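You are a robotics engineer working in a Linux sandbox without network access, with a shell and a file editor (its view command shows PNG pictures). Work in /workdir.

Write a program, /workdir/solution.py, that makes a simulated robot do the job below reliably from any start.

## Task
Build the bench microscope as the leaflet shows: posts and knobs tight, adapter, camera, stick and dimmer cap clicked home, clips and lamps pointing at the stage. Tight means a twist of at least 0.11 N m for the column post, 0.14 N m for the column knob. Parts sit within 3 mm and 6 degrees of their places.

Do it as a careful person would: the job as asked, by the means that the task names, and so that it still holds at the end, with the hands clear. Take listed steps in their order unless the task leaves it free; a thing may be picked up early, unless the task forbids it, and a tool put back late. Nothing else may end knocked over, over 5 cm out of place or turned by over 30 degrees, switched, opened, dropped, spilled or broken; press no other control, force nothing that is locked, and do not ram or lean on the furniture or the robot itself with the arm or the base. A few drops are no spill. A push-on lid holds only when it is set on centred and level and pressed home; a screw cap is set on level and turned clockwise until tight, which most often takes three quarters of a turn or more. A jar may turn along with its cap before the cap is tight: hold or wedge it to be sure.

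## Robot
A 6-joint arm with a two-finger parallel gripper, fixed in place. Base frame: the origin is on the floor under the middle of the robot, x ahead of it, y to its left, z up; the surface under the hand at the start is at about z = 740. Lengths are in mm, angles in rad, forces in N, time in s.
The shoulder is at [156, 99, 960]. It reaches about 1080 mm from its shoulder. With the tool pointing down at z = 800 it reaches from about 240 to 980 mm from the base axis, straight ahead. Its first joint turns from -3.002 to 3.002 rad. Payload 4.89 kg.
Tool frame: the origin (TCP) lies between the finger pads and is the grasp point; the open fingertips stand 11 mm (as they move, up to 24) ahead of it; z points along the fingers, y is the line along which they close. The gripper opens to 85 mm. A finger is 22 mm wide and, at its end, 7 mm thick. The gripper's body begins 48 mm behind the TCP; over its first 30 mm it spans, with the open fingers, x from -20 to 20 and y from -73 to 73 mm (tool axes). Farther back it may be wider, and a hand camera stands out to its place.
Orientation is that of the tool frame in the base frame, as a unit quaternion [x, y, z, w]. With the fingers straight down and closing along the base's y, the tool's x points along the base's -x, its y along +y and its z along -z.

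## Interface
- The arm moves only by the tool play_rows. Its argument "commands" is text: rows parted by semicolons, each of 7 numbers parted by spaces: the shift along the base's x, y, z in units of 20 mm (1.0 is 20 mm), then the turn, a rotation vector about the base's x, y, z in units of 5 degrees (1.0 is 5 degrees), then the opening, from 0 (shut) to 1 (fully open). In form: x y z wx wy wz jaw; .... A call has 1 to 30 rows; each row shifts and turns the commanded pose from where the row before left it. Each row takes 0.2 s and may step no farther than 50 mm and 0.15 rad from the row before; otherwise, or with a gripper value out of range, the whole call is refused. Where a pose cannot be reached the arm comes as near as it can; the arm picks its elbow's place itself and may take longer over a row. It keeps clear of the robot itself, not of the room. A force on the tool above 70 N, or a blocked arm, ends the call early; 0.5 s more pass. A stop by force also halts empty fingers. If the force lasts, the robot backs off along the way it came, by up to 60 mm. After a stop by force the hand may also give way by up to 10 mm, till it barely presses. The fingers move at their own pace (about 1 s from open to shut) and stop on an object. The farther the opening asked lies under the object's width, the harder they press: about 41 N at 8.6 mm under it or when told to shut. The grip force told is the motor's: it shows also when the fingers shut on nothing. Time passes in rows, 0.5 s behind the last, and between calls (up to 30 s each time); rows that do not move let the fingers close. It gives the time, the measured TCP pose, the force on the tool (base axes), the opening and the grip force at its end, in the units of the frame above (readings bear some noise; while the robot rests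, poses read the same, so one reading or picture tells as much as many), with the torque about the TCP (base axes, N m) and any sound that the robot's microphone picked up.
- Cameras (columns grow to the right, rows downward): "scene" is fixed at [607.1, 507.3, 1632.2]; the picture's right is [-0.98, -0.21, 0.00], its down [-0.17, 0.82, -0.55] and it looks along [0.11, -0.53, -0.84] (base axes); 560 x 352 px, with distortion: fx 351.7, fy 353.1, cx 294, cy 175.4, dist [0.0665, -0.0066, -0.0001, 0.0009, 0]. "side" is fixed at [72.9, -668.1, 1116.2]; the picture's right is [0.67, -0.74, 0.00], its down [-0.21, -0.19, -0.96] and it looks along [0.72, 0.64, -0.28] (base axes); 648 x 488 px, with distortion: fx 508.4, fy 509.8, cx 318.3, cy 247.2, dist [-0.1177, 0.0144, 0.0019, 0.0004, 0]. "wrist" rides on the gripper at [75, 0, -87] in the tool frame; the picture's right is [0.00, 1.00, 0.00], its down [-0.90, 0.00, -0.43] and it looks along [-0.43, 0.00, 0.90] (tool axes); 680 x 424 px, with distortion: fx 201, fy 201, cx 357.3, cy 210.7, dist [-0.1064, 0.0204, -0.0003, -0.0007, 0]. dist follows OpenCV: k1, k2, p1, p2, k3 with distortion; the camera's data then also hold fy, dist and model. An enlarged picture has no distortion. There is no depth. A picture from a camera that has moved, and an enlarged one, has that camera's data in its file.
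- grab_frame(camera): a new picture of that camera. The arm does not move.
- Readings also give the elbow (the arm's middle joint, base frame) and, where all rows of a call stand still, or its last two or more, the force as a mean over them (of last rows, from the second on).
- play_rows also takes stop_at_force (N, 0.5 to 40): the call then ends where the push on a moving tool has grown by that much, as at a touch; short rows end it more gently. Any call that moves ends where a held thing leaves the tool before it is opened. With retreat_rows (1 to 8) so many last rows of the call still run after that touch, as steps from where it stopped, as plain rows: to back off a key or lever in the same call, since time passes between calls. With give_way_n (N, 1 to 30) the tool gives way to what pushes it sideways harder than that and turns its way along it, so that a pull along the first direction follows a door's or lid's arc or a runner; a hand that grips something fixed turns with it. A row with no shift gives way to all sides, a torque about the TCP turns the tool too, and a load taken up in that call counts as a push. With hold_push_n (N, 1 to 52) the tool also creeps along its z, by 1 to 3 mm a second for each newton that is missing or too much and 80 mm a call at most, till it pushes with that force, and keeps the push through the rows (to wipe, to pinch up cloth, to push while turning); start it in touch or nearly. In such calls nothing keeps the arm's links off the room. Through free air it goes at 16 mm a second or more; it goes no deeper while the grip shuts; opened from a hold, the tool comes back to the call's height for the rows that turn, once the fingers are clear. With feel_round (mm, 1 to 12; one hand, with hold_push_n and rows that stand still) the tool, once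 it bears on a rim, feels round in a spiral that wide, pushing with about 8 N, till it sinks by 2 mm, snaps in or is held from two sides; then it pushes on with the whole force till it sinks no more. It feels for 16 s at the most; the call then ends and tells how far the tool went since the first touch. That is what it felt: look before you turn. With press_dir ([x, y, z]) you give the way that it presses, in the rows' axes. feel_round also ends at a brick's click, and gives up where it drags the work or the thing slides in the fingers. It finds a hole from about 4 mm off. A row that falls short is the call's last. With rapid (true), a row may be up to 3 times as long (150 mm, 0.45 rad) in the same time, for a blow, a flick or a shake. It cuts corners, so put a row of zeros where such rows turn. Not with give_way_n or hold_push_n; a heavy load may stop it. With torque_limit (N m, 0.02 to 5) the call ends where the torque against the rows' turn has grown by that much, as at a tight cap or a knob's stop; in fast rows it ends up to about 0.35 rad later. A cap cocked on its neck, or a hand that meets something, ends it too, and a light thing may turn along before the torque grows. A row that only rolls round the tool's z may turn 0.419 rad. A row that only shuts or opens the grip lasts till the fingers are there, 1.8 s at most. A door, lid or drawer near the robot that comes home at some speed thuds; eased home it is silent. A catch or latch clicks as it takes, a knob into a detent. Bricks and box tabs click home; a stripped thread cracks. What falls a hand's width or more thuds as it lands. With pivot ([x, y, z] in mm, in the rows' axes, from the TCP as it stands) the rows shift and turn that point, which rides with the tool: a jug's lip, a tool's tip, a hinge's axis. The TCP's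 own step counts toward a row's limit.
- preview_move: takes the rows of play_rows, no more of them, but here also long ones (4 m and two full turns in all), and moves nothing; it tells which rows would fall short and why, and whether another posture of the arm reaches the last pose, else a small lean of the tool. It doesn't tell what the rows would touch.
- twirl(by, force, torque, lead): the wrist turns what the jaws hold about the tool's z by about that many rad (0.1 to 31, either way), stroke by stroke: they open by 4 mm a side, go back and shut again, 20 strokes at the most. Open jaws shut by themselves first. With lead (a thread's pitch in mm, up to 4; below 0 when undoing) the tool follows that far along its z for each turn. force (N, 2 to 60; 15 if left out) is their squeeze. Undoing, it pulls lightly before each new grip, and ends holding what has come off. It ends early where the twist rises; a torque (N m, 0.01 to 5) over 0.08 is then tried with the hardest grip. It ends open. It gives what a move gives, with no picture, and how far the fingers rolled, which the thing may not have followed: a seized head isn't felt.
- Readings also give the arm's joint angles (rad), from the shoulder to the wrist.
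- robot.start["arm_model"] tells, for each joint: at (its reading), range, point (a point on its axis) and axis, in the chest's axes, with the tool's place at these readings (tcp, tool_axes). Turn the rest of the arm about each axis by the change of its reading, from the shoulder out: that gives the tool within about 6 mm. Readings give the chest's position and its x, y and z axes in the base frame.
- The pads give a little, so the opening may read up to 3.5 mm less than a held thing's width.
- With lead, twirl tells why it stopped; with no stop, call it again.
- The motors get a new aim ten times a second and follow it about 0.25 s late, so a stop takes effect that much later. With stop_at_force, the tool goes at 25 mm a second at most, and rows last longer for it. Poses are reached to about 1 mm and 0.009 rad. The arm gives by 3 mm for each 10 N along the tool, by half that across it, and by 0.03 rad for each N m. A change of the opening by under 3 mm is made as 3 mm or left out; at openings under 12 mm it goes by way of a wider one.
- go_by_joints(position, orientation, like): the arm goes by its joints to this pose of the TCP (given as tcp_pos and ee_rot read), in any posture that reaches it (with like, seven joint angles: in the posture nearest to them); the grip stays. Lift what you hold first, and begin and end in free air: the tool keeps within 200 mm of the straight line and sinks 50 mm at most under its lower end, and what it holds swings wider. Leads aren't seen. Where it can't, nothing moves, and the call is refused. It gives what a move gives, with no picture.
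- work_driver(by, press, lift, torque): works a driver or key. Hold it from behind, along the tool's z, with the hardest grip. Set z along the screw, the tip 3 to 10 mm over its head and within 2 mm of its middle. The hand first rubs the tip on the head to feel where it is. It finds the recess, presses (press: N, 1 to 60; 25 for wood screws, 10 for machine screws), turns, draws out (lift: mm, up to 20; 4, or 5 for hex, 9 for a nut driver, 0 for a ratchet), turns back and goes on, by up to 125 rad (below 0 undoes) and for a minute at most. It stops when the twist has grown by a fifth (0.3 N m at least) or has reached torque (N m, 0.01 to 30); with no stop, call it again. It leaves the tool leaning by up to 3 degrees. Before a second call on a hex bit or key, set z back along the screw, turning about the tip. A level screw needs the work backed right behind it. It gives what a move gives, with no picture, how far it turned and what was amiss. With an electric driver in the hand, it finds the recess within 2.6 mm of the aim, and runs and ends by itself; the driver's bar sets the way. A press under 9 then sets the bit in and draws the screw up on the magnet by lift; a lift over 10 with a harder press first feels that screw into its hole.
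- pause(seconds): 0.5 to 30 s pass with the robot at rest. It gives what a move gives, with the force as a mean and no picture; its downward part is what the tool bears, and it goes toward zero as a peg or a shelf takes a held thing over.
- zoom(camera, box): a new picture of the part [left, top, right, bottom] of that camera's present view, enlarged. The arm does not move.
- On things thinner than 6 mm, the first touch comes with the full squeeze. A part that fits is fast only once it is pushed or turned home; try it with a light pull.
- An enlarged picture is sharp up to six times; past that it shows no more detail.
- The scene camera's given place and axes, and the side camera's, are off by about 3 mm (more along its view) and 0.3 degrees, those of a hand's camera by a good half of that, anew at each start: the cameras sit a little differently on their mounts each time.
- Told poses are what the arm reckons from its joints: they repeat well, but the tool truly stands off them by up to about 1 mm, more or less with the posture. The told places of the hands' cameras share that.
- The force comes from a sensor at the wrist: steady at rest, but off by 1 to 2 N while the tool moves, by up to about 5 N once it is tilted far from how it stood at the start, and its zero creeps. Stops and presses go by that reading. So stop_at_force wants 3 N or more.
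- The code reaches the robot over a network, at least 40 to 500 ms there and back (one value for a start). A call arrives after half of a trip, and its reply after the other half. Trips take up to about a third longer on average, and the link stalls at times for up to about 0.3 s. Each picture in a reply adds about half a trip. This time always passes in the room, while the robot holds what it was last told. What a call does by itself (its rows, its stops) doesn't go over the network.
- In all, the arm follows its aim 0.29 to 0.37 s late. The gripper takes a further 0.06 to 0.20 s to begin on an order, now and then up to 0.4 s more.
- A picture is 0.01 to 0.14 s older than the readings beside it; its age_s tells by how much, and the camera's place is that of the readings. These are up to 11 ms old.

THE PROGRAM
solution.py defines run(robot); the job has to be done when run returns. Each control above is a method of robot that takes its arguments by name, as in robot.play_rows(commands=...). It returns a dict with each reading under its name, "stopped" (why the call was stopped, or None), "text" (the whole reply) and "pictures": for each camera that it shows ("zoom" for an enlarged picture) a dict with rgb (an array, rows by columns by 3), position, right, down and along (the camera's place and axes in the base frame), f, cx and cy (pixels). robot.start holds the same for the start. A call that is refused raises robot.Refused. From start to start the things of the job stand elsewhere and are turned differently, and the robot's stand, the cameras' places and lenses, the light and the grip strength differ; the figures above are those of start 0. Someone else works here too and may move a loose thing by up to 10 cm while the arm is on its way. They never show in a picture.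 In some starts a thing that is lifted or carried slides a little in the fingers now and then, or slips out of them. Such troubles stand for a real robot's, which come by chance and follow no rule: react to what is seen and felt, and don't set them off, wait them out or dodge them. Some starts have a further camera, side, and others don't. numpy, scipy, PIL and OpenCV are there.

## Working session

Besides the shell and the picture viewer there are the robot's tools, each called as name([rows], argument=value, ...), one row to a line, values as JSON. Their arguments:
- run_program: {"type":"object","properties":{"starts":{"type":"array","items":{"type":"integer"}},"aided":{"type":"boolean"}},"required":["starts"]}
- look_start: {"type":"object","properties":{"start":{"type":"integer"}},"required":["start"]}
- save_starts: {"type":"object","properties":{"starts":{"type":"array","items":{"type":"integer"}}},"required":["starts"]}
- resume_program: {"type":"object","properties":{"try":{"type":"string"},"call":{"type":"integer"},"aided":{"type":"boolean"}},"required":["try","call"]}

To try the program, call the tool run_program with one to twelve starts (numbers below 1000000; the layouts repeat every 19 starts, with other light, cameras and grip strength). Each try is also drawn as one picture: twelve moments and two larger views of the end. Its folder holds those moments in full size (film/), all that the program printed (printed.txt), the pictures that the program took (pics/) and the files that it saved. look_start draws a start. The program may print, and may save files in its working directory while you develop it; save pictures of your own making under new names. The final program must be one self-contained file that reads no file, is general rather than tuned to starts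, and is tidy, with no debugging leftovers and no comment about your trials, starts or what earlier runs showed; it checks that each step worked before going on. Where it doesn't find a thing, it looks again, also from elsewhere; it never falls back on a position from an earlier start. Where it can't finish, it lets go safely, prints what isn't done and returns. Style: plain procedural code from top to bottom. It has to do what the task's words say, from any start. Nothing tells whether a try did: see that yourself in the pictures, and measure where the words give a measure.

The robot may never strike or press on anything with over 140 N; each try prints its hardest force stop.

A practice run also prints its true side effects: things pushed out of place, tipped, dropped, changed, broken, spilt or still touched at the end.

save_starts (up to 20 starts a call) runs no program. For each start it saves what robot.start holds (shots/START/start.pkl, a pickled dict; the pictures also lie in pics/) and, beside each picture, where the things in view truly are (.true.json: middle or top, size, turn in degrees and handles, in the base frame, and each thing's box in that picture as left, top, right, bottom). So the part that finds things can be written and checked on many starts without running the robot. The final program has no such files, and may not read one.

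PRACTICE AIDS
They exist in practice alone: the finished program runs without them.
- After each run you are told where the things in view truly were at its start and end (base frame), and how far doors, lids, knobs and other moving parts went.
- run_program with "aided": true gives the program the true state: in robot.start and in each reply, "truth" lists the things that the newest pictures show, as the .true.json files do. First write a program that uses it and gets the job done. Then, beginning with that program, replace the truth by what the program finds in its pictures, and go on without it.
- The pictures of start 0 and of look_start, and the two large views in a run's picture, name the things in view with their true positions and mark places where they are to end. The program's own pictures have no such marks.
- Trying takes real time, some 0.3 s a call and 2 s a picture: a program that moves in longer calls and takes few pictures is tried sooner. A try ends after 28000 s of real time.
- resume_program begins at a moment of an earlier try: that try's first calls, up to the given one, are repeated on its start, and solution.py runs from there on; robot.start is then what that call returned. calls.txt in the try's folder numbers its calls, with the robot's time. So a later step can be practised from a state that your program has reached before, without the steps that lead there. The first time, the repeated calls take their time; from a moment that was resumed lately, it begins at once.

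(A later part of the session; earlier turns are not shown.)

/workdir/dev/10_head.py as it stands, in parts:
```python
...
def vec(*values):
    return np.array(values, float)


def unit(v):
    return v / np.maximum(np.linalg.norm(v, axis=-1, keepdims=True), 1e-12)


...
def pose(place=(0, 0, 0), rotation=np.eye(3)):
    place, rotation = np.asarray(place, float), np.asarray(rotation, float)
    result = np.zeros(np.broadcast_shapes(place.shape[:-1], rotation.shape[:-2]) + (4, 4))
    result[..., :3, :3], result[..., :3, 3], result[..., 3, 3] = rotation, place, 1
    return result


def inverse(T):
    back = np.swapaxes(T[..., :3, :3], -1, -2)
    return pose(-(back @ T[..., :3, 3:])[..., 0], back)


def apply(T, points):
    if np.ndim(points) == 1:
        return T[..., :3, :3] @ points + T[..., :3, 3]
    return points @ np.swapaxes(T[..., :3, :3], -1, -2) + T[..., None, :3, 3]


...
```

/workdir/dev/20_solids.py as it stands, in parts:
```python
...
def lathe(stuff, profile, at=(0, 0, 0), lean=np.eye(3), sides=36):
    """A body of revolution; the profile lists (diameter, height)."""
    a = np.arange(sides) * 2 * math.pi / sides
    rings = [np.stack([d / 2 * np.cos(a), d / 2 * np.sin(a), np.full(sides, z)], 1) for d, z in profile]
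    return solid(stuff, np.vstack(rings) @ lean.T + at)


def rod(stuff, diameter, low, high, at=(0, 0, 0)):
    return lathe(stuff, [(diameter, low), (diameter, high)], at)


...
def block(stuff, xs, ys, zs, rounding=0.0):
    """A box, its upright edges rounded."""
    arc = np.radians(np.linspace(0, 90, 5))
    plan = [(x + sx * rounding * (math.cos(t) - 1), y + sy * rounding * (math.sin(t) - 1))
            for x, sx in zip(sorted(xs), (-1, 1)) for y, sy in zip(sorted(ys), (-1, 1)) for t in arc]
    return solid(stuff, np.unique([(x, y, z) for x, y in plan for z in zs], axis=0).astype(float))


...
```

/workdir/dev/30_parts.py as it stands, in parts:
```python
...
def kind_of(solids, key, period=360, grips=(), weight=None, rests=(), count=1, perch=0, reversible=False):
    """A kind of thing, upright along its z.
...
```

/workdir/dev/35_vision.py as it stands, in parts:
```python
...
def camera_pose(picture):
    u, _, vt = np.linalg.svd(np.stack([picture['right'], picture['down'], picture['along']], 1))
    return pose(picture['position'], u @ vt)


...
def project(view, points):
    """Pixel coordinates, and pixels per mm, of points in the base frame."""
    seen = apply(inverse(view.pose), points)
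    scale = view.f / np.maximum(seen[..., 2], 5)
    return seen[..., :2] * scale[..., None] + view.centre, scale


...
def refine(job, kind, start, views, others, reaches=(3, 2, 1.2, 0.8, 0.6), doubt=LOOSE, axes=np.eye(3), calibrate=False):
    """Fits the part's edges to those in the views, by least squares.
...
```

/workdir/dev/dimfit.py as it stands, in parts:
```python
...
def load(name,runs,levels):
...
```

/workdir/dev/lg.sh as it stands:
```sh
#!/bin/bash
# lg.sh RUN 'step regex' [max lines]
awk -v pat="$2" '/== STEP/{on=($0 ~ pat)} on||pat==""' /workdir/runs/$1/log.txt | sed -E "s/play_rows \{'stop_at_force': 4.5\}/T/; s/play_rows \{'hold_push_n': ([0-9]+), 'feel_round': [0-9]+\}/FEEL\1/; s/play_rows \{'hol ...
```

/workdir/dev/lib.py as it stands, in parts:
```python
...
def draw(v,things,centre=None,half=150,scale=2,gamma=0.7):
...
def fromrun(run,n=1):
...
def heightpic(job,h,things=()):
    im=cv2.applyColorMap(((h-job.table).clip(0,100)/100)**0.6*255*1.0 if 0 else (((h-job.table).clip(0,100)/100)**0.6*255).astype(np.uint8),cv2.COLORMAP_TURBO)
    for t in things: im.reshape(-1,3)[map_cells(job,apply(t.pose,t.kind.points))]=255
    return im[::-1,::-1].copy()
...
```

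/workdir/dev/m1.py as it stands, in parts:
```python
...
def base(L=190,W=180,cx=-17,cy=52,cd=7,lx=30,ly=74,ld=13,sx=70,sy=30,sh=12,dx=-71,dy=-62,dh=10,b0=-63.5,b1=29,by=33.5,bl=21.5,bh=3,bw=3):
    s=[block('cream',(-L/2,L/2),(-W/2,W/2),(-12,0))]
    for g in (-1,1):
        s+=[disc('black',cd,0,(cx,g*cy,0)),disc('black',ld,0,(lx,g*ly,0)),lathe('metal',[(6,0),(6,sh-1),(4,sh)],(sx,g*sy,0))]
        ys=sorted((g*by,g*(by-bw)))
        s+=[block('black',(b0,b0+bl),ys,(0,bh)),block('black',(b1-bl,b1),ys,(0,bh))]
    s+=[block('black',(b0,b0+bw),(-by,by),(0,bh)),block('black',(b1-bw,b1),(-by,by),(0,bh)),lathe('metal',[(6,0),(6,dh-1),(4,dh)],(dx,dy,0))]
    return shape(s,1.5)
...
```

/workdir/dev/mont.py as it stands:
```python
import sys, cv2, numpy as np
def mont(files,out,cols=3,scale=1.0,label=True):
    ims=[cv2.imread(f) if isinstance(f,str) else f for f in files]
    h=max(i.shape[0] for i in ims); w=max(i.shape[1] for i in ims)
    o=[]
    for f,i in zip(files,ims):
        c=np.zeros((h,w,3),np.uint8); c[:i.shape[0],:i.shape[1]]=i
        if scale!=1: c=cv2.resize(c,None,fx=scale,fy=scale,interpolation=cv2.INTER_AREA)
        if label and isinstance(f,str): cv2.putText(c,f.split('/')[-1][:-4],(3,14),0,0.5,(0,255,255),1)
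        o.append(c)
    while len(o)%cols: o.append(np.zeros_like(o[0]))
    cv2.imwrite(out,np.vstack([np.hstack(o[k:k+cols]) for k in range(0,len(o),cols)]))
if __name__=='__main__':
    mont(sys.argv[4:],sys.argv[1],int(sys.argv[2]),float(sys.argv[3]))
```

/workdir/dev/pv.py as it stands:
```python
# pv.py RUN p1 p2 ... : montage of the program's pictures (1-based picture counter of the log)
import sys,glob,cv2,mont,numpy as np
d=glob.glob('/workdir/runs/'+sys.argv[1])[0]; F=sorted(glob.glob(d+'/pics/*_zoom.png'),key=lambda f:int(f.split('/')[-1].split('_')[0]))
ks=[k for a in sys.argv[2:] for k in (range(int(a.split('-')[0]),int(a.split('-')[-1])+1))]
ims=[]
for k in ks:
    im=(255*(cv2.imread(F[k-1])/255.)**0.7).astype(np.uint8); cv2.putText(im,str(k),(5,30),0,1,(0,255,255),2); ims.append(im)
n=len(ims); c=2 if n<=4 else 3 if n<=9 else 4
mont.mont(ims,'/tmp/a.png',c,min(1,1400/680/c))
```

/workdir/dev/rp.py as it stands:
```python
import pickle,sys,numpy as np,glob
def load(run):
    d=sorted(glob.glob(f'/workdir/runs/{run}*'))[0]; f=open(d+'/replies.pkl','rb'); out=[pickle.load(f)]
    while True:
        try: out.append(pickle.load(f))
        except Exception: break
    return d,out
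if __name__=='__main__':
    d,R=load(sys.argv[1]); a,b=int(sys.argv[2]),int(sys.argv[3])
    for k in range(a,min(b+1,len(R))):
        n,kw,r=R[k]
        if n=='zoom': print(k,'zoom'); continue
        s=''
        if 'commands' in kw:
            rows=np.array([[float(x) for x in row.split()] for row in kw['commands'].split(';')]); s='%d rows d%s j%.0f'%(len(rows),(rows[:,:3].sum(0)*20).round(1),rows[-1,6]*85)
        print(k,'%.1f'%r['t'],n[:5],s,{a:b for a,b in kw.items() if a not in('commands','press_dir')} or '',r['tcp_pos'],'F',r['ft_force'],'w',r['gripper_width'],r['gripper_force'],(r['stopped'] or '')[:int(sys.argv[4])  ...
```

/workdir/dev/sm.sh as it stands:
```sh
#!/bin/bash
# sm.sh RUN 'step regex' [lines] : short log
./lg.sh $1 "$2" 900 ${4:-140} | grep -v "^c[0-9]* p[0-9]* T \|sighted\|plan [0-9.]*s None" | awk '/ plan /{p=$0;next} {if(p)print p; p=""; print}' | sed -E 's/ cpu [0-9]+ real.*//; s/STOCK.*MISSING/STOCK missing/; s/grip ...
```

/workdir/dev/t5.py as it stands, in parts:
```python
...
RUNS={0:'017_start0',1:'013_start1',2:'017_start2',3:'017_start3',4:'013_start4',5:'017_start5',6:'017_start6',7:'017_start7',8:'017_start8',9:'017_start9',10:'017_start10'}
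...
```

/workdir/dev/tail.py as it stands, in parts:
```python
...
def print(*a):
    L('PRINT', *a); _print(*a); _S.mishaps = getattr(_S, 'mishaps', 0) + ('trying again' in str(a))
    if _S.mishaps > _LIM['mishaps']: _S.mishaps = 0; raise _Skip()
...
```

View /tmp/b.png

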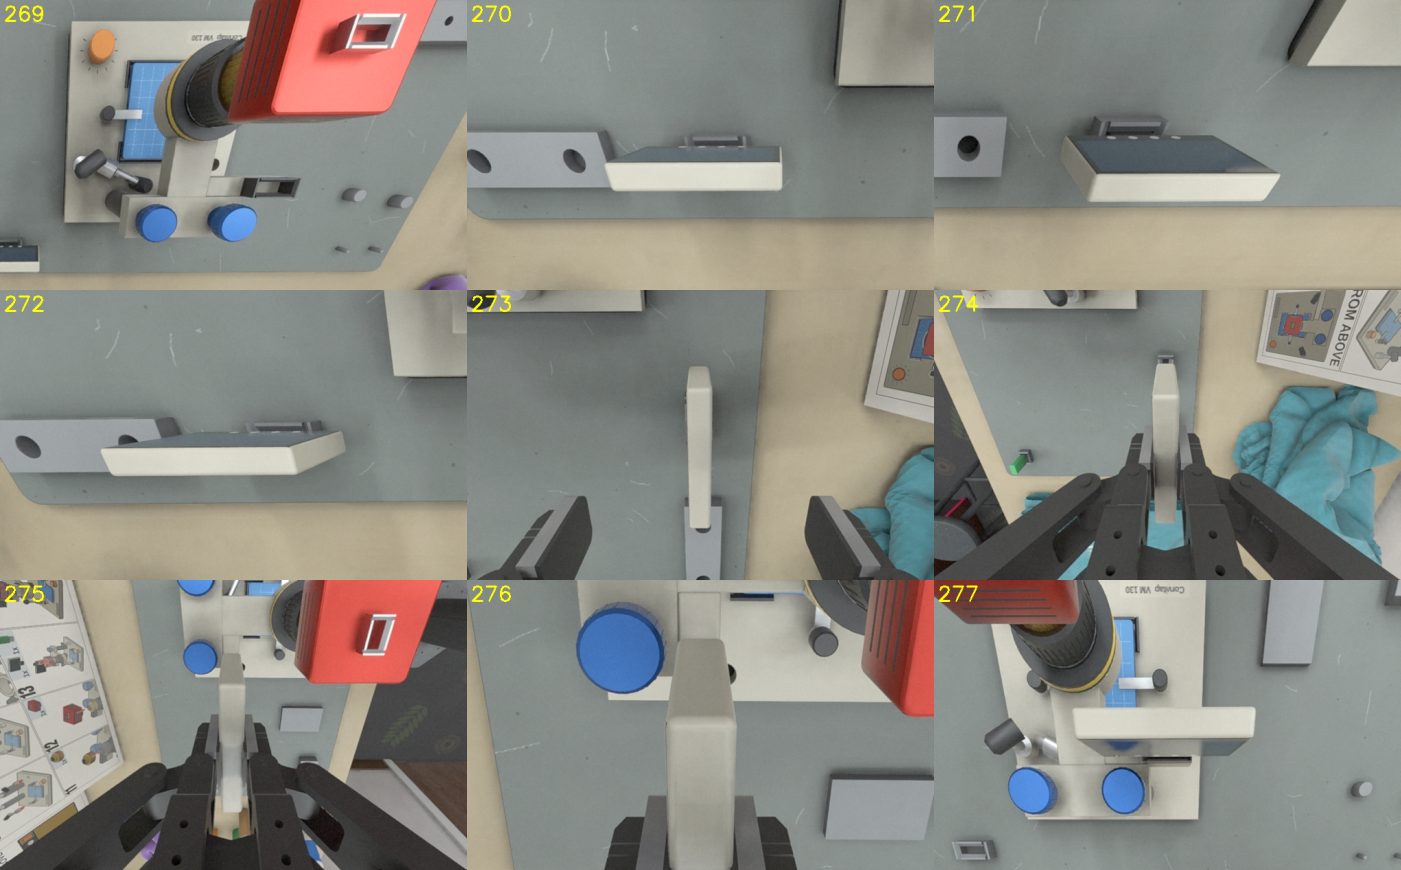

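View /tmp/a.png

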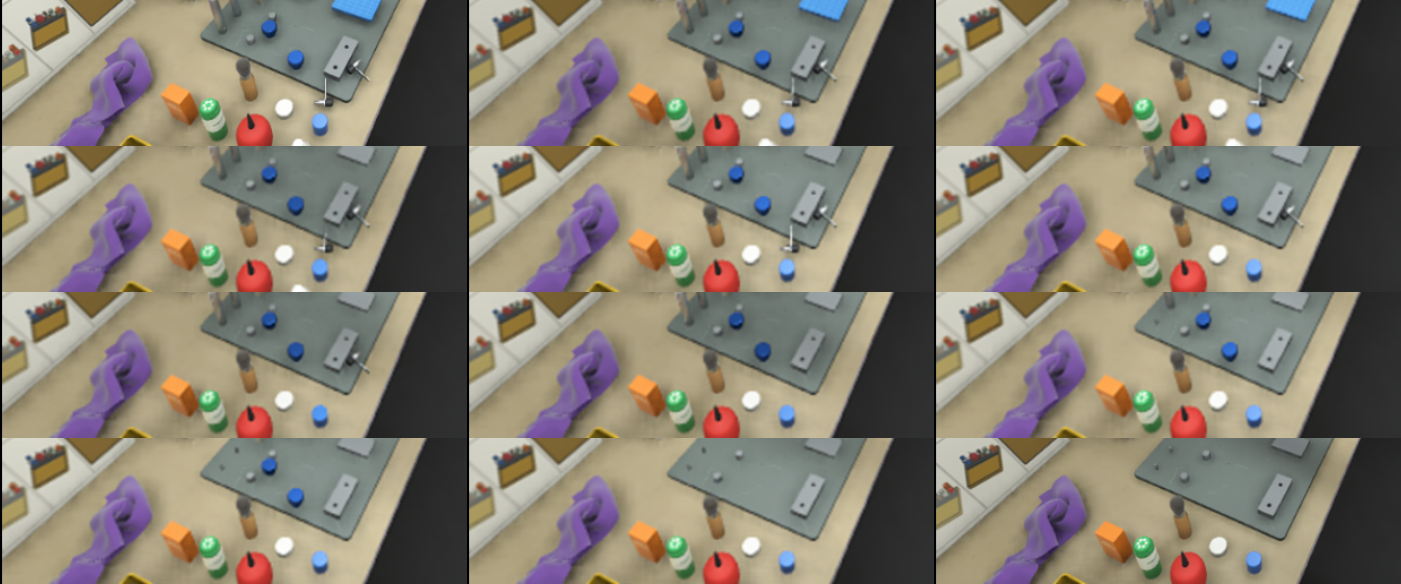

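```bash
cd /workdir/dev; export OMP_NUM_THREADS=1 OPENBLAS_NUM_THREADS=1; awk '$1>380 && $1<660' ../runs/018_start37/log.txt | grep -v "sighted\|None\|grip" | cut -c1-150 | sed -E 's/STOCK.*MISSING/STOCK/' | head -24; cat > e.py <<'E'
from lib import *
job=fromrun('018_start37',2)
vs=sorted(job.views,key=lambda v:np.linalg.norm(v.pose[:2,3]-job.base.pose[:2,3]-(-120,450)))[:3]
h=heightpic(job,job.floor,job.found)
ims=[draw(v,[],None,scale=1) for v in vs]+[cv2.resize(h[200:840-40,:],(680,424))]
mont.mont(ims,'/tmp/a.png',2,1)
E
python e.py
```

```text
 389 c217 p82 picked w 0.0 last look q0.78 s1.00 [ 0.  -0.1  0.1] err [0.4 0.  0.9]
 390 c218 p82     play_rows {} [-95.1 355.4  21.3] F [0.2, 1.4, -0.3] w 0.0 stopped in row 3: the held thing left the tool; the commande []
 390 c218 p82 PRINT stage clip: the stage clip slipped out of the fingers; trying again
 466 c269 p107 STOCK cpu 11 cap:0.78 plate:0.87 clip:0.63 clip:0.71 arm:0.68 camera:0.64 monitor:0.68 light:0.73 lens:0.71 tube:0.82 tube:0.80 adapter
 486 c275 p110 inspect True 0.75 (-85.4 373.3 -22.7 t81 y-65) moved 0.4 
 486 c275 p110 plan 0.2s cost 15.7 w13 lean 322 open 19/23 tilt 46/38 at [ 0.  20.  39.8] to (-18.0 -52.0 -10.0 t0 y90)
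 486 c275 p110 plan 0.7s cost 11.2 w13 lean 322 open 23/23 tilt 53/38 at [ 0.  19.  40.6] to (-18.0 -52.0 -10.0 t0 y90)
 486 c275 p110 plan 0.2s cost 4.7 w0 lean 97 open 11/11 tilt 14/12 at [24.7 24.4 18.8] to (-34.3 235.8 -11.5 t90 y64)
 504 c283 p111 picked w 0.6 last look q0.81 s1.00 [ 0.1 -0.3  0. ] err [ 0.2  0.  -0.4]
 524 c292 p113     play_rows {'stop_at_force': 4.5} [ -5.3 251.   10.3] F [0.6, 0.8, 0.7] w 0.6 stopped in row 9: TOUCH; the commanded pos []
 537 c301 p116 inspect True 0.66 (-33.3 236.1 -11.5 t89 y64) moved 0.6 
 537 c301 p116 plan 0.1s cost 9.8 w13 lean 322 open 23/23 tilt 52/38 at [ 0.  19.  40.6] to (-18.0 -52.0 -10.0 t0 y90)
 554 c309 p117 picked w 12.8 last look q0.71 s1.00 [ 0.3 -0.1  0. ] err [ 0.5  0.  -0.1]
 586 c328 p122     play_rows {'stop_at_force': 4.5} [-42.5 -52.3  40.3] F [0.5, 1.0, 1.8] w 12.8 stopped in row 7: TOUCH; the commanded pos []
 588 c329 p122     play_rows {'hold_push_n': 9} [-42.7 -52.3  40.1] F [0.5, 1.6, 8.8] w 12.8  []
 606 c331 p122     play_rows {'hold_push_n': 9, 'feel_round': 3} [-44.5 -52.4  36.9] F [1.3, 0.0, 11.0] w 12.8  [[-1.7, 0.1, -3.4]]
 609 c333 p122     play_rows {'hold_push_n': 18} [-44.3 -52.   36.8] F [-0.2, -0.2, 17.7] w 12.8  []
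 610 c334 p122 sink True off [-1.9  0.5  6. ] F [ 2.9 -1.   8.8]
 628 c347 p127 inspect True 0.67 (-21.8 -43.0 6.6 t90 y100) moved 22.7 misfit 9.8 16.6 90.0 10.1
 628 c347 p127 plan 0.7s cost 11.2 w13 lean 322 open 23/23 tilt 53/38 at [ 0.  19.  40.6] to (-18.0 -52.0 -10.0 t0 y90)
 628 c347 p127 plan 0.7s cost 11.2 w13 lean 322 open 23/23 tilt 53/38 at [ 0.  19.  40.6] to (-18.0 -52.0 -10.0 t0 y90)
 628 c347 p127 plan 0.7s cost 11.2 w13 lean 322 open 23/23 tilt 53/38 at [ 0.  19.  40.6] to (-18.0 -52.0 -10.0 t0 y90)
 628 c347 p127 plan 0.7s cost 11.3 w13 lean 322 open 23/23 tilt 53/38 at [ 0.  19.  40.6] to (-18.0 -52.0 -10.0 t0 y90)
 628 c347 p127 plan 0.6s cost 11.4 w13 lean 330 open 23/23 tilt 60/30 at [ 0.  17.2 41.7] to (-18.0 -52.0 -10.0 t0 y90)
```

View /tmp/a.png

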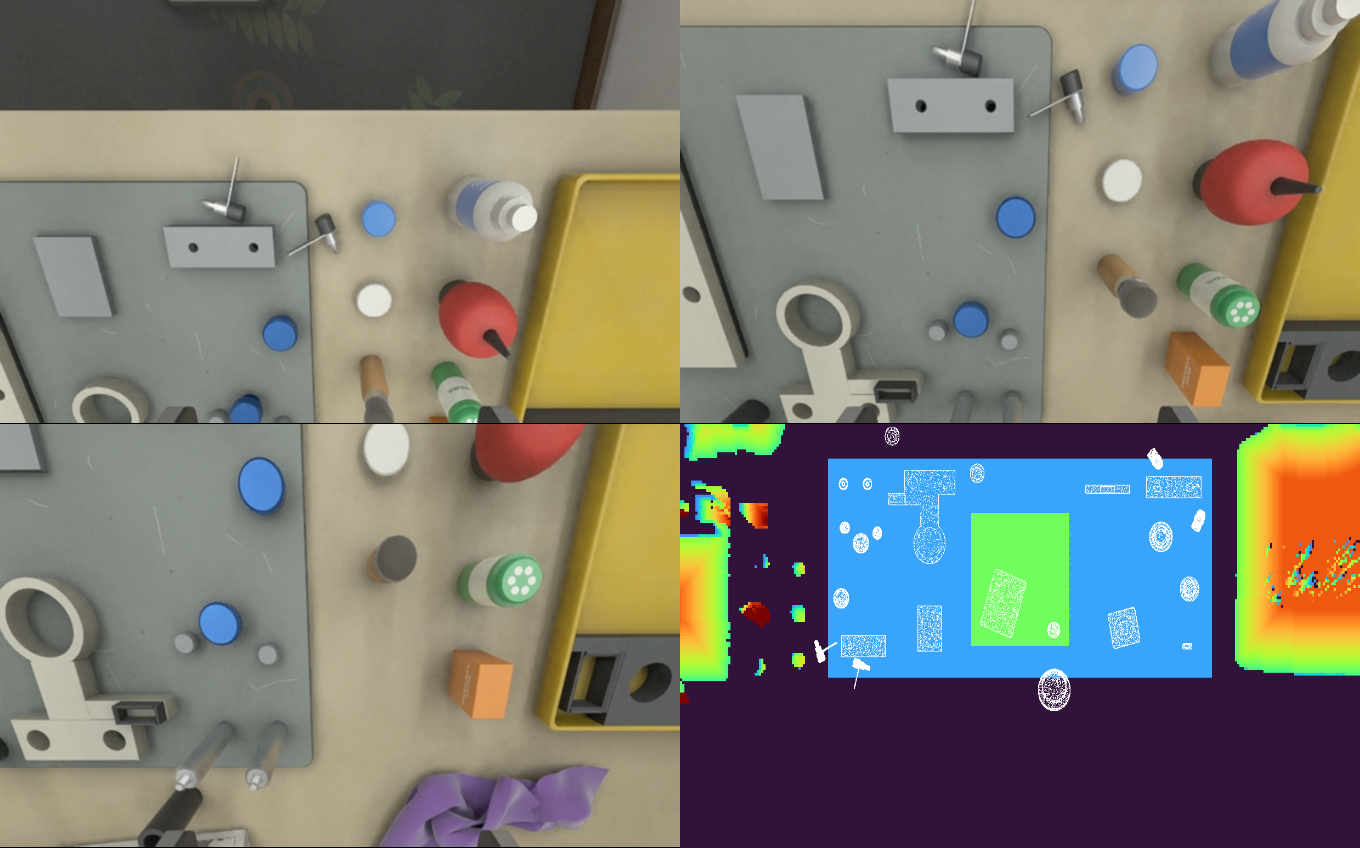

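```bash
cd /workdir/dev; export OMP_NUM_THREADS=1 OPENBLAS_NUM_THREADS=1; cat t5.py | head -30; cat > e.py <<'E'
from lib import *
ims=[]
for i in (0,2,4,6,8,10,11,13,15,16,17,18):
    s=pickle.load(open(f'/workdir/shots/{i}/start.pkl','rb')); p=s['pictures']['scene']; B=pickle.load(open(f'/workdir/data/{i}/truth.pkl','rb'))[0]; B=np.array(B); B=B[:3,3] if B.ndim==2 else np.r_[B[:2],766]
    c=apply(inverse(camera_pose(p)),B+(20,470,0)); u,v=(c[:2]/c[2]*p['f']+(p['cx'],p['cy'])).astype(int)
    im=cv2.copyMakeBorder(p['rgb'][:,:,::-1],200,200,200,200,0)[v+200-55:v+200+55,u+200-115:u+200+115]; ims.append(cv2.resize(im,None,fx=2,fy=2,interpolation=cv2.INTER_CUBIC))
mont.mont(ims,'/tmp/a.png',3,1)
E
python e.py
```

```text
from lib import *
RUNS={0:'017_start0',1:'013_start1',2:'017_start2',3:'017_start3',4:'013_start4',5:'017_start5',6:'017_start6',7:'017_start7',8:'017_start8',9:'017_start9',10:'017_start10'}
for _i in range(11,19):
    for _d in sorted(glob.glob('/workdir/runs/018_start%d'%(_i+19))): RUNS[_i]=_d.split('/')[-1]
def compare(job,i):
    line=[]; old=pickle.load(open('/workdir/dev/cal.pkl','rb'))[i][0]; D=job.base.pose@inverse(old)
    for g in gt(i)[1:]:
        g.pose=D@g.pose
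        c=[t for t in job.things if t.kind is g.kind]
        if not c: line.append(g.kind.name+' none'); continue
        t=min(c,key=lambda t:np.linalg.norm(middle_of(t)-middle_of(g))); d=np.linalg.norm(middle_of(t)-middle_of(g)); a=angle_between(t.pose[:3,2],g.pose[:3,2])
        if g.kind.reversible: a=min(a,180-a)
        if d>5 or a>20: line.append('%s %.0f %.0f b%.2f @%s'%(g.kind.name,d,a,t.belief,(middle_of(g)-job.base.pose[:3,3]).round()))
    return line
if __name__=='__main__':
  for i in map(int,sys.argv[1:]):
    job=fromrun(RUNS[i]); t0=time.time(); take_stock(job); line=compare(job,i)
    print(i,'%.0fs'%(time.time()-t0),'min %.2f'%min(t.belief for t in job.things[1:] if t.kind.name!='stand'),len(job.things),'; '.join(line),flush=True)
    pickle.dump(([(t.kind.name,t.pose,getattr(t,'belief',1)) for t in job.things],job.floor.astype(np.float16),[t.pose for t in job.slabs]),open(f'/workdir/data/{i}/found2.pkl','wb'))
def loaded(i):
    if i not in RUNS:
        job=layout(i); f=pickle.load(open(f'/workdir/data/{i}/found.pkl','rb')); job.things=[job.base]+[Record(kind=KINDS[n],pose=T,belief=0.5) for n,T in f[0][1:]]; job.floor=f[1]; job.gt=gt(i)[1:]; job.steps=leaflet(KINDS); job.width=85; return job
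    job=fromrun(RUNS[i]); f=pickle.load(open(f'/workdir/data/{i}/found2.pkl','rb'))
    job.things=[job.base]+[Record(kind=KINDS[n],pose=T,belief=b) for n,T,b in f[0][1:]]; job.floor=f[1].astype(np.float32)
    old=pickle.load(open('/workdir/dev/cal.pkl','rb'))[i][0]; D=job.base.pose@inverse(old); job.gt=gt(i)[1:]
    for g in job.gt: g.pose=D@g.pose
    return job
def spot(job,p,r=45,n=4,half=130,things=None):
    c=job.base.pose[:3,3]+p; vs=[v for v in job.views if in_picture(v,project(v,c)[0],10)]
    vs=sorted(vs,key=lambda v:np.linalg.norm(project(v,c)[0]-v.centre))[:n]
```

View /tmp/a.png

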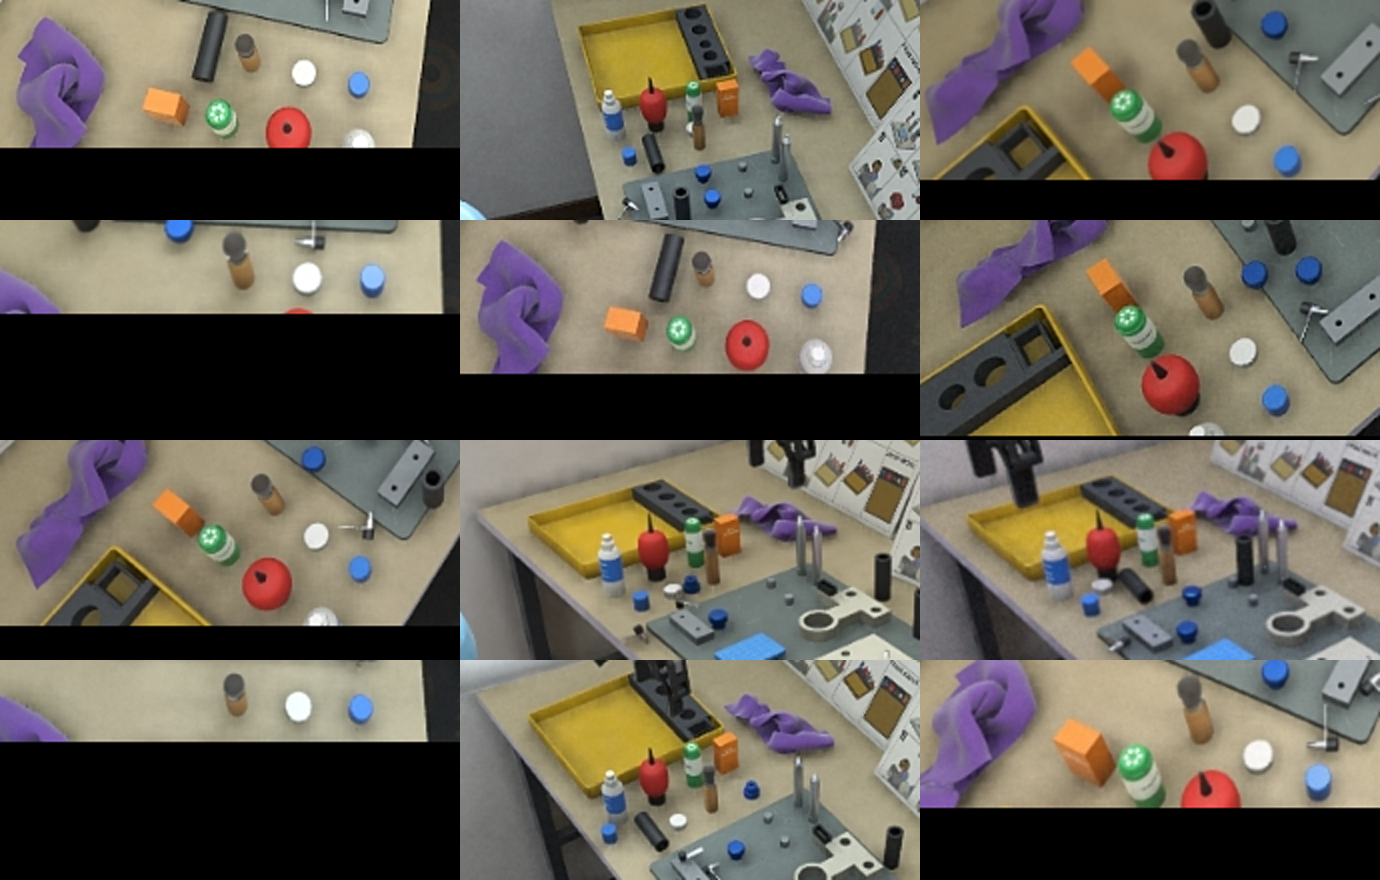

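```bash
cd /workdir/dev; export OMP_NUM_THREADS=1; python rp.py 018_start31 896 903 60 | cut -c1-150; ./sm.sh 018_start30 'STEP 13 ' 9 | cut -c1-130; python rp.py 018_start30 685 687| cut -c1-150; ./sm.sh 018_start32 'STEP 11 ' 9 | cut -c1-130;  python rp.py 018_start32 548 550| cut -c1-150; grep -B6 -A12 "did not close on the column" ../runs/018_start34/log.txt | cut -c1-130 | grep -v "grip\|sighted"
```

```text
896 1966.6 play_ 1 rows d[0.  0.  3.8] j0  [649.8, -122.1, 957.2] F [0.8, -1.0, 10.5] w 50.0 42.9 
897 1968.3 play_ 4 rows d[0. 0. 0.] j0 {'hold_push_n': 28} [649.7, -122.6, 955.5] F [-4.6, 1.7, 26.7] w 50.0 43.1 
898 1969.4 play_ 1 rows d[0.  0.  4.9] j0  [650.1, -122.3, 956.7] F [-2.7, -1.6, 15.4] w 50.0 42.7 
899 1972.2 play_ 1 rows d[0. 0. 0.] j60  [650.0, -122.4, 957.7] F [-0.8, -0.9, 0.2] w 60.0 0.0 
900 1973.6 play_ 2 rows d[ 0.  0. 12.] j60  [650.1, -121.9, 961.3] F [0.0, -0.7, -0.3] w 60.0 0.0 
901 1974.8 play_ 1 rows d[ 0.   0.  18.7] j60  [649.5, -121.4, 979.9] F [-0.2, -0.6, -0.5] w 60.0 0.1 
902 1978.8 play_ 15 rows d[15.4 75.5 51.9] j85  [664.9, -45.9, 1031.2] F [-0.7, -0.5, -0.3] w 85.1 0.1 
903 1979.8 play_ 1 rows d[0. 0. 5.] j85  [664.9, -45.9, 1036.5] F [-0.3, 0.1, -0.9] w 85.1 0.0 
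c670 p193 == STEP 13 ring light
c674 p195 support True 0.69 (68.2 -1.1 73.4 t0 y-0) moved 2.8 
c680 p198 inspect True 0.70 (35.2 -147.7 -17.8 t0 y-45) moved 0.4 
c680 p198 plan 5.8s cost 4.2 w58 lean 0 tilt 0/0 at [ 0. 0. 40.6] to (-17.8 -0.7 73.4 t0 y30)
c687 p199 PRINT ring light: something is in the way of the fingers at the ring light
c738 p224 STOCK cpu 7 cap:0.82 plate:0.88 clip:0.74 clip:0.80 post:0.76 post:0.68 tube:0.88 tube:0.88 lamp:0.82 lamp:0.70 arm:0.69
c744 p227 inspect True 0.76 (23.1 -175.6 -17.9 t0 y7) moved 0.4 
c744 p227 plan 4.3s cost 4.2 w58 lean 0 tilt 0/0 at [ 0. 0. 40.6] to (-17.8 -0.7 73.4 t0 y60)
c752 p228 picked w 56.8 q0.73 s1.00 [-0. -0.2 0. ] err [0.2 0. 0.7]
685 1457.7 play_ 2 rows d[ 0.3 -0.5 -8. ] j68 {'stop_at_force': 4.5} [654.8, -171.5, 804.5] F [-0.8, -1.3, -0.3] w 68.4 0.1 
686 1458.9 play_ 2 rows d[ 0.1  0.4 -7.1] j68 {'stop_at_force': 4.5} [654.7, -170.4, 796.9] F [-0.3, -0.5, -0.2] w 68.4 0.0 
687 1460.2 play_ 4 rows d[ 0.  0. -8.] j68 {'stop_at_force': 4.5} [654.8, -170.3, 796.5] F [-0.7, -1.0, 0.3] w 68.4 0.3 stopped in row 3: the force on
c504 p138 == STEP 11 column knob
c510 p141 inspect True 0.72 (-56.4 270.2 -17.9 t0 y-10) moved 0.4 
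c510 p141 plan 0.2s cost 2.8 w28 lean 0 tilt 0/0 at [ 0. 0. 36.1] to (68.0 -30.0 94.0 t0 y-45)
c518 p142 picked w 28.0 q0.86 s1.00 [0. 0.3 0. ] err [-0.1 0. -0.5]
c521 p143 grip ok w28.0 q0.81 [0.1 0. 0.2] [-0. -0.2 0. ]
c526 p144 grip ok w28.0 q0.77 [-0. 0.1 -0. ] [-0. -0.1 -0. ]
c531 p145 sink True off [ 0.5 -0.5 3.5] F [ 2.7 -1.1 -2.5]
c532 p145 twirl {'by': 30, 'torque': 0.2, 'lead': 1} [ 67.7 -30. 132.2] F [0.2, 0.1, -0.4] w 41.2 [18.151]
c533 p145 twirl {'by': 30, 'torque': 0.2, 'lead': 1} [ 67.7 -29.9 132.7] F [0.5, 0.4, -0.7] w 41.2 the twist at the wrist rose to 
548 zoom
549 1294.7 play_ 1 rows d[0. 0. 0.] j30  [553.1, 324.2, 879.6] F [1.2, -1.0, -0.7] w 30.8 0.0 
550 1298.5 play_ 17 rows d[ -1.2  -0.2 -73.5] j30 {'stop_at_force': 4.5} [551.8, 324.7, 825.7] F [1.3, -1.0, -0.3] w 30.8 0.0 stopped in row 15: the f
1802 c885 p284     twirl {'by': 30, 'torque': 0.2, 'lead': 1} [ 67.6 -30.2 130.1] F [2.1, 0.0, 0.4] w 41.0  [18.326]
1824 c886 p284     twirl {'by': 30, 'torque': 0.2, 'lead': 1} [ 68.4 -30.3 130.6] F [0.3, 0.1, 0.1] w 41.0 the twist at the wrist 
1832 c892 p286 inspect True 0.80 (68.1 -29.9 94.4 t0 y-28) moved 0.4 misfit 0.2 0.4 0.0 0.0
1832 c892 p286 == STEP 12 column knob cpu 141 real 2104 mem 300
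1842 c898 p289 inspect True 0.73 (-57.6 244.3 -18.2 t0 y0) moved 0.3 
1842 c898 p289 plan 1.2s cost 4.7 w28 lean 0 open 38/38 tilt 0/0 at [ 0.   0.  38.6] to (68.0 30.0 94.0 t0 y-30)
1859 c907 p290 PRINT column knob: the fingers did not close on the column knob; trying again
1870 c914 p293 inspect False 0.73 (-57.6 244.3 -18.2 t0 y0) moved 0.0 
1942 c964 p318 STOCK cpu 7 cap:0.79 plate:0.87 clip:0.71 clip:0.76 post:0.65 post:0.60 tube:0.85 tube:0.81 lamp:0.74 lamp:0.71 arm
1957 c970 p321 inspect True 0.78 (16.6 214.2 -17.8 t0 y-7) moved 0.4 
1957 c970 p321 plan 6.3s cost 6.1 w28 lean 345 open 38/38 tilt 15/15 at [-4.7 -1.3 35.3] to (68.0 30.0 94.0 t0 y-45)
1978 c978 p322 picked w 27.7 last look q0.82 s1.00 [-0.1 -0.  -0. ] err [0.6 0.  0.5]
1994 c990 p325     play_rows {'stop_at_force': 4.5} [ 63.9  32.4 138.6] F [2.6, -0.2, 0.9] w 27.7 stopped in row 7: TOUCH; the com
1996 c991 p325     play_rows {'hold_push_n': 9} [ 64.1  32.6 132.8] F [3.9, -0.1, 3.2] w 27.7  []
1996 c991 p325 sink True off [0.5 0.1 3.3] F [ 3.9 -0.1  3.2]
2005 c998 p327 inspect True 0.66 (68.3 29.5 96.5 t0 y-14) moved 2.5 misfit 0.6 2.5 0.0 0.0
```

```bash
cd /workdir/dev; export OMP_NUM_THREADS=1; ./sm.sh 018_start32 'STEP 12 ' 9 | cut -c1-130; grep -m1 " cal " ../runs/018_start32/log.txt;  python pv.py 018_start32 150 151 179 180; python -c "
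import cv2; im=cv2.imread('/tmp/a.png'); cv2.imwrite('/tmp/a.png',cv2.resize(im,None,fx=0.7,fy=0.7))"
```

```text
c539 p147 == STEP 12 column knob
c545 p150 inspect True 0.65 (-26.4 400.8 -2.5 t180 y177) moved 0.4 
c545 p150 plan 0.7s cost 9.6 w20 lean 150 tilt 30/60 at [ 8.3 4.8 -15.7] to (28.0 -221.6 -4.0 t90 y-170)
c550 p151 PRINT column knob: something is in the way of the fingers at the column knob
c601 p176 STOCK cpu 6 cap:0.82 plate:0.90 clip:0.80 clip:0.73 post:0.73 post:0.72 tube:0.87 tube:0.86 lamp:0.73 lamp:0.67 arm:0.76
c607 p179 inspect True 0.67 (-26.6 400.8 -2.9 t179 y177) moved 0.6 
c607 p179 plan 0.6s cost 10.8 w20 lean 150 tilt 30/60 at [ -9.2 2.5 -15.7] to (32.0 -213.6 -4.0 t90 y-170)
c615 p180 picked w 19.6 q0.66 s1.00 [ 0.1 -0. 0. ] err [ 0.9 0. -0.1]
c618 p181 grip ok w19.6 q0.67 [-0.4 0.1 -0.2] [ 0. 0.6 -0. ]
  23 c10 p5 cal ['0.46', '0.26', '0.88', '0.16'] [570.8 -71.8 766.6] [ 0.5  0.4 -1.5]
```

View /tmp/a.png

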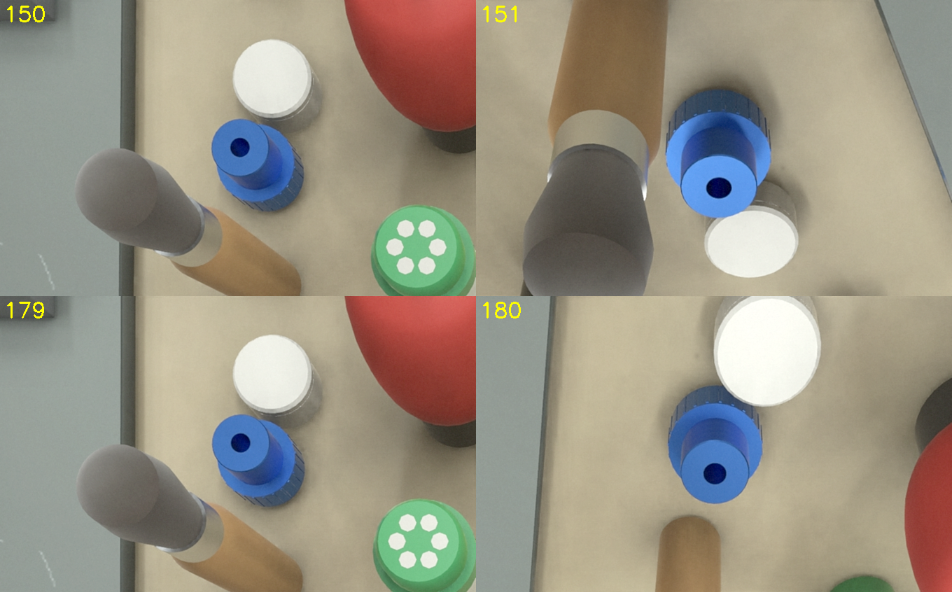

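```bash
cd /workdir/dev; export OMP_NUM_THREADS=1 OPENBLAS_NUM_THREADS=1; cat > e.py <<'E'
from lib import *
job=fromrun('018_start37',2)
vs=sorted(job.views,key=lambda v:np.linalg.norm(v.pose[:2,3]-job.base.pose[:2,3]-(-120,450)))[:3]
def tri(obs):
    A=np.zeros((3,3)); b=np.zeros(3)
    for k,uv in obs:
        v=vs[k]; d=unit(v.pose[:3,:3]@np.r_[(np.array(uv)-v.centre)/v.f,1]); M=np.eye(3)-np.outer(d,d); A+=M; b+=M@v.pose[:3,3]
    return np.linalg.solve(A,b)-job.base.pose[:3,3]+26*Z
def onplane(k,uv,h):
    v=vs[k]; d=v.pose[:3,:3]@np.r_[(np.array(uv)-v.centre)/v.f,1]; p=v.pose[:3,3]+d*(job.table+h-v.pose[2,3])/d[2]; return (p-job.base.pose[:3,3]+26*Z).round(1), round(1/project(v,p)[1],2)
for n,o in dict(blue=[(0,(378,218)),(1,(456,66))],lid=[(0,(374,300)),(1,(441,181)),(2,(386,23))],brush=[(1,(459,298)),(2,(393,133))],nozzle=[(0,(508,357)),(1,(640,188))],green=[(1,(562,310)),(2,(515,156))],orange=[(1,(524,384)),(2,(493,268))],bulb=[(0,(478,319)),(1,(574,183))]).items(): print(n,tri(o).round(1))
for h in (0,90,100,110): print(onplane(0,(523,217) if h else (470,205),h))
print(job.slabs[0].pose[:3,3]-job.base.pose[:3,3])
E
python e.py
```

```text
blue [-115.7  401.9   22. ]
lid [-50.  402.4  11. ]
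brush [ 14.1 401.9  87.7]
nozzle [-50.6 471.6 118. ]
green [ 24.4 470.5  81.3]
orange [ 93.3 475.2  55.8]
bulb [-50.2 474.1  55.5]
(array([-122.5,  474.3,    0. ]), np.float64(0.77))
(array([-124.3,  476.7,   90. ]), np.float64(0.56))
(array([-125.4,  472.2,  100. ]), np.float64(0.53))
(array([-126.6,  467.8,  110. ]), np.float64(0.51))
[ 15.68008565   0.4586125  -18.00047573]
```

```bash
cd /workdir/dev; export OMP_NUM_THREADS=1 OPENBLAS_NUM_THREADS=1; cat > e.py <<'E'
from lib import *
import t5
S={'blue':([rod('any',26,0,22)],(-115.5,402)),'jar':([rod('any',25,0,16)],(-50,402)),'brush':([rod('any',19,0,58),lathe('any',[(19,58),(22,78),(17,86),(6,89)])],(14.5,402)),
'bottle':([lathe('any',[(36,0),(36,68),(20,76)]),rod('any',20,76,86),rod('any',14,86,100)],(-124,473)),'blower':([rod('any',24,0,20),lathe('any',[(24,20),(42,32),(48,52),(42,72),(12,85)]),lathe('any',[(9,85),(3,119)])],(-50,473)),
'green':([lathe('any',[(30,0),(30,66),(24,72),(24,81)])],(24.5,472)),'box':([block('any',(-19,19),(-12,12),(0,56))],(93,474))}
K={n:kind_of(s,0,0) for n,(s,p) in S.items()}
ims=[]
for i in (18,13,0,5,9,11,16):
    job=fromrun(t5.RUNS[i]); fs=[]
    for n,(s,p) in S.items():
        f=refine(job,K[n],job.base.pose@pose((*p,-26)),job.views,[],(6,4,3,2,1.2),vec(5,5,.01,.01,.01,10)); fs.append(f)
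    print(i,' '.join('%s %.0f,%.0f %.1f'%(n,*(f.pose[:2,3]-job.base.pose[:2,3]),f.edges) for n,f in zip(S,fs)))
    if i in (18,13): ims+=[draw(v,fs,None,scale=1) for v in sorted(job.views,key=lambda v:np.linalg.norm(v.pose[:2,3]-job.base.pose[:2,3]-(-120,450)))[1:3]]
mont.mont(ims,'/tmp/a.png',2,1)
E
python e.py
```

```text
18 blue -115,404 0.4 jar -51,401 0.4 brush 15,401 0.5 bottle -124,474 0.4 blower -51,472 0.5 green 26,474 0.4 box 92,474 0.4
13 blue -115,404 0.4 jar -53,402 0.3 brush 16,401 0.5 bottle -125,474 0.3 blower -50,472 0.5 green 26,474 0.4 box 92,474 0.4
0 blue -114,404 0.4 jar -50,402 0.4 brush 16,402 0.5 bottle -124,475 0.4 blower -50,472 0.5 green 26,474 0.4 box 90,474 0.4
5 blue -115,405 0.4 jar -51,401 0.3 brush 15,401 0.4 bottle -124,474 0.3 blower -50,472 0.5 green 26,474 0.4 box 92,474 0.3
9 blue -115,404 0.4 jar -51,401 0.4 brush 16,402 0.4 bottle -124,474 0.4 blower -50,472 0.5 green 26,474 0.4 box 92,474 0.4
11 blue -115,404 0.4 jar -51,401 0.4 brush 16,401 0.5 bottle -124,474 0.4 blower -50,472 0.5 green 26,474 0.4 box 92,474 0.4
16 blue -115,404 0.4 jar -51,402 0.4 brush 15,401 0.4 bottle -124,475 0.3 blower -50,472 0.5 green 26,474 0.4 box 92,474 0.4
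```

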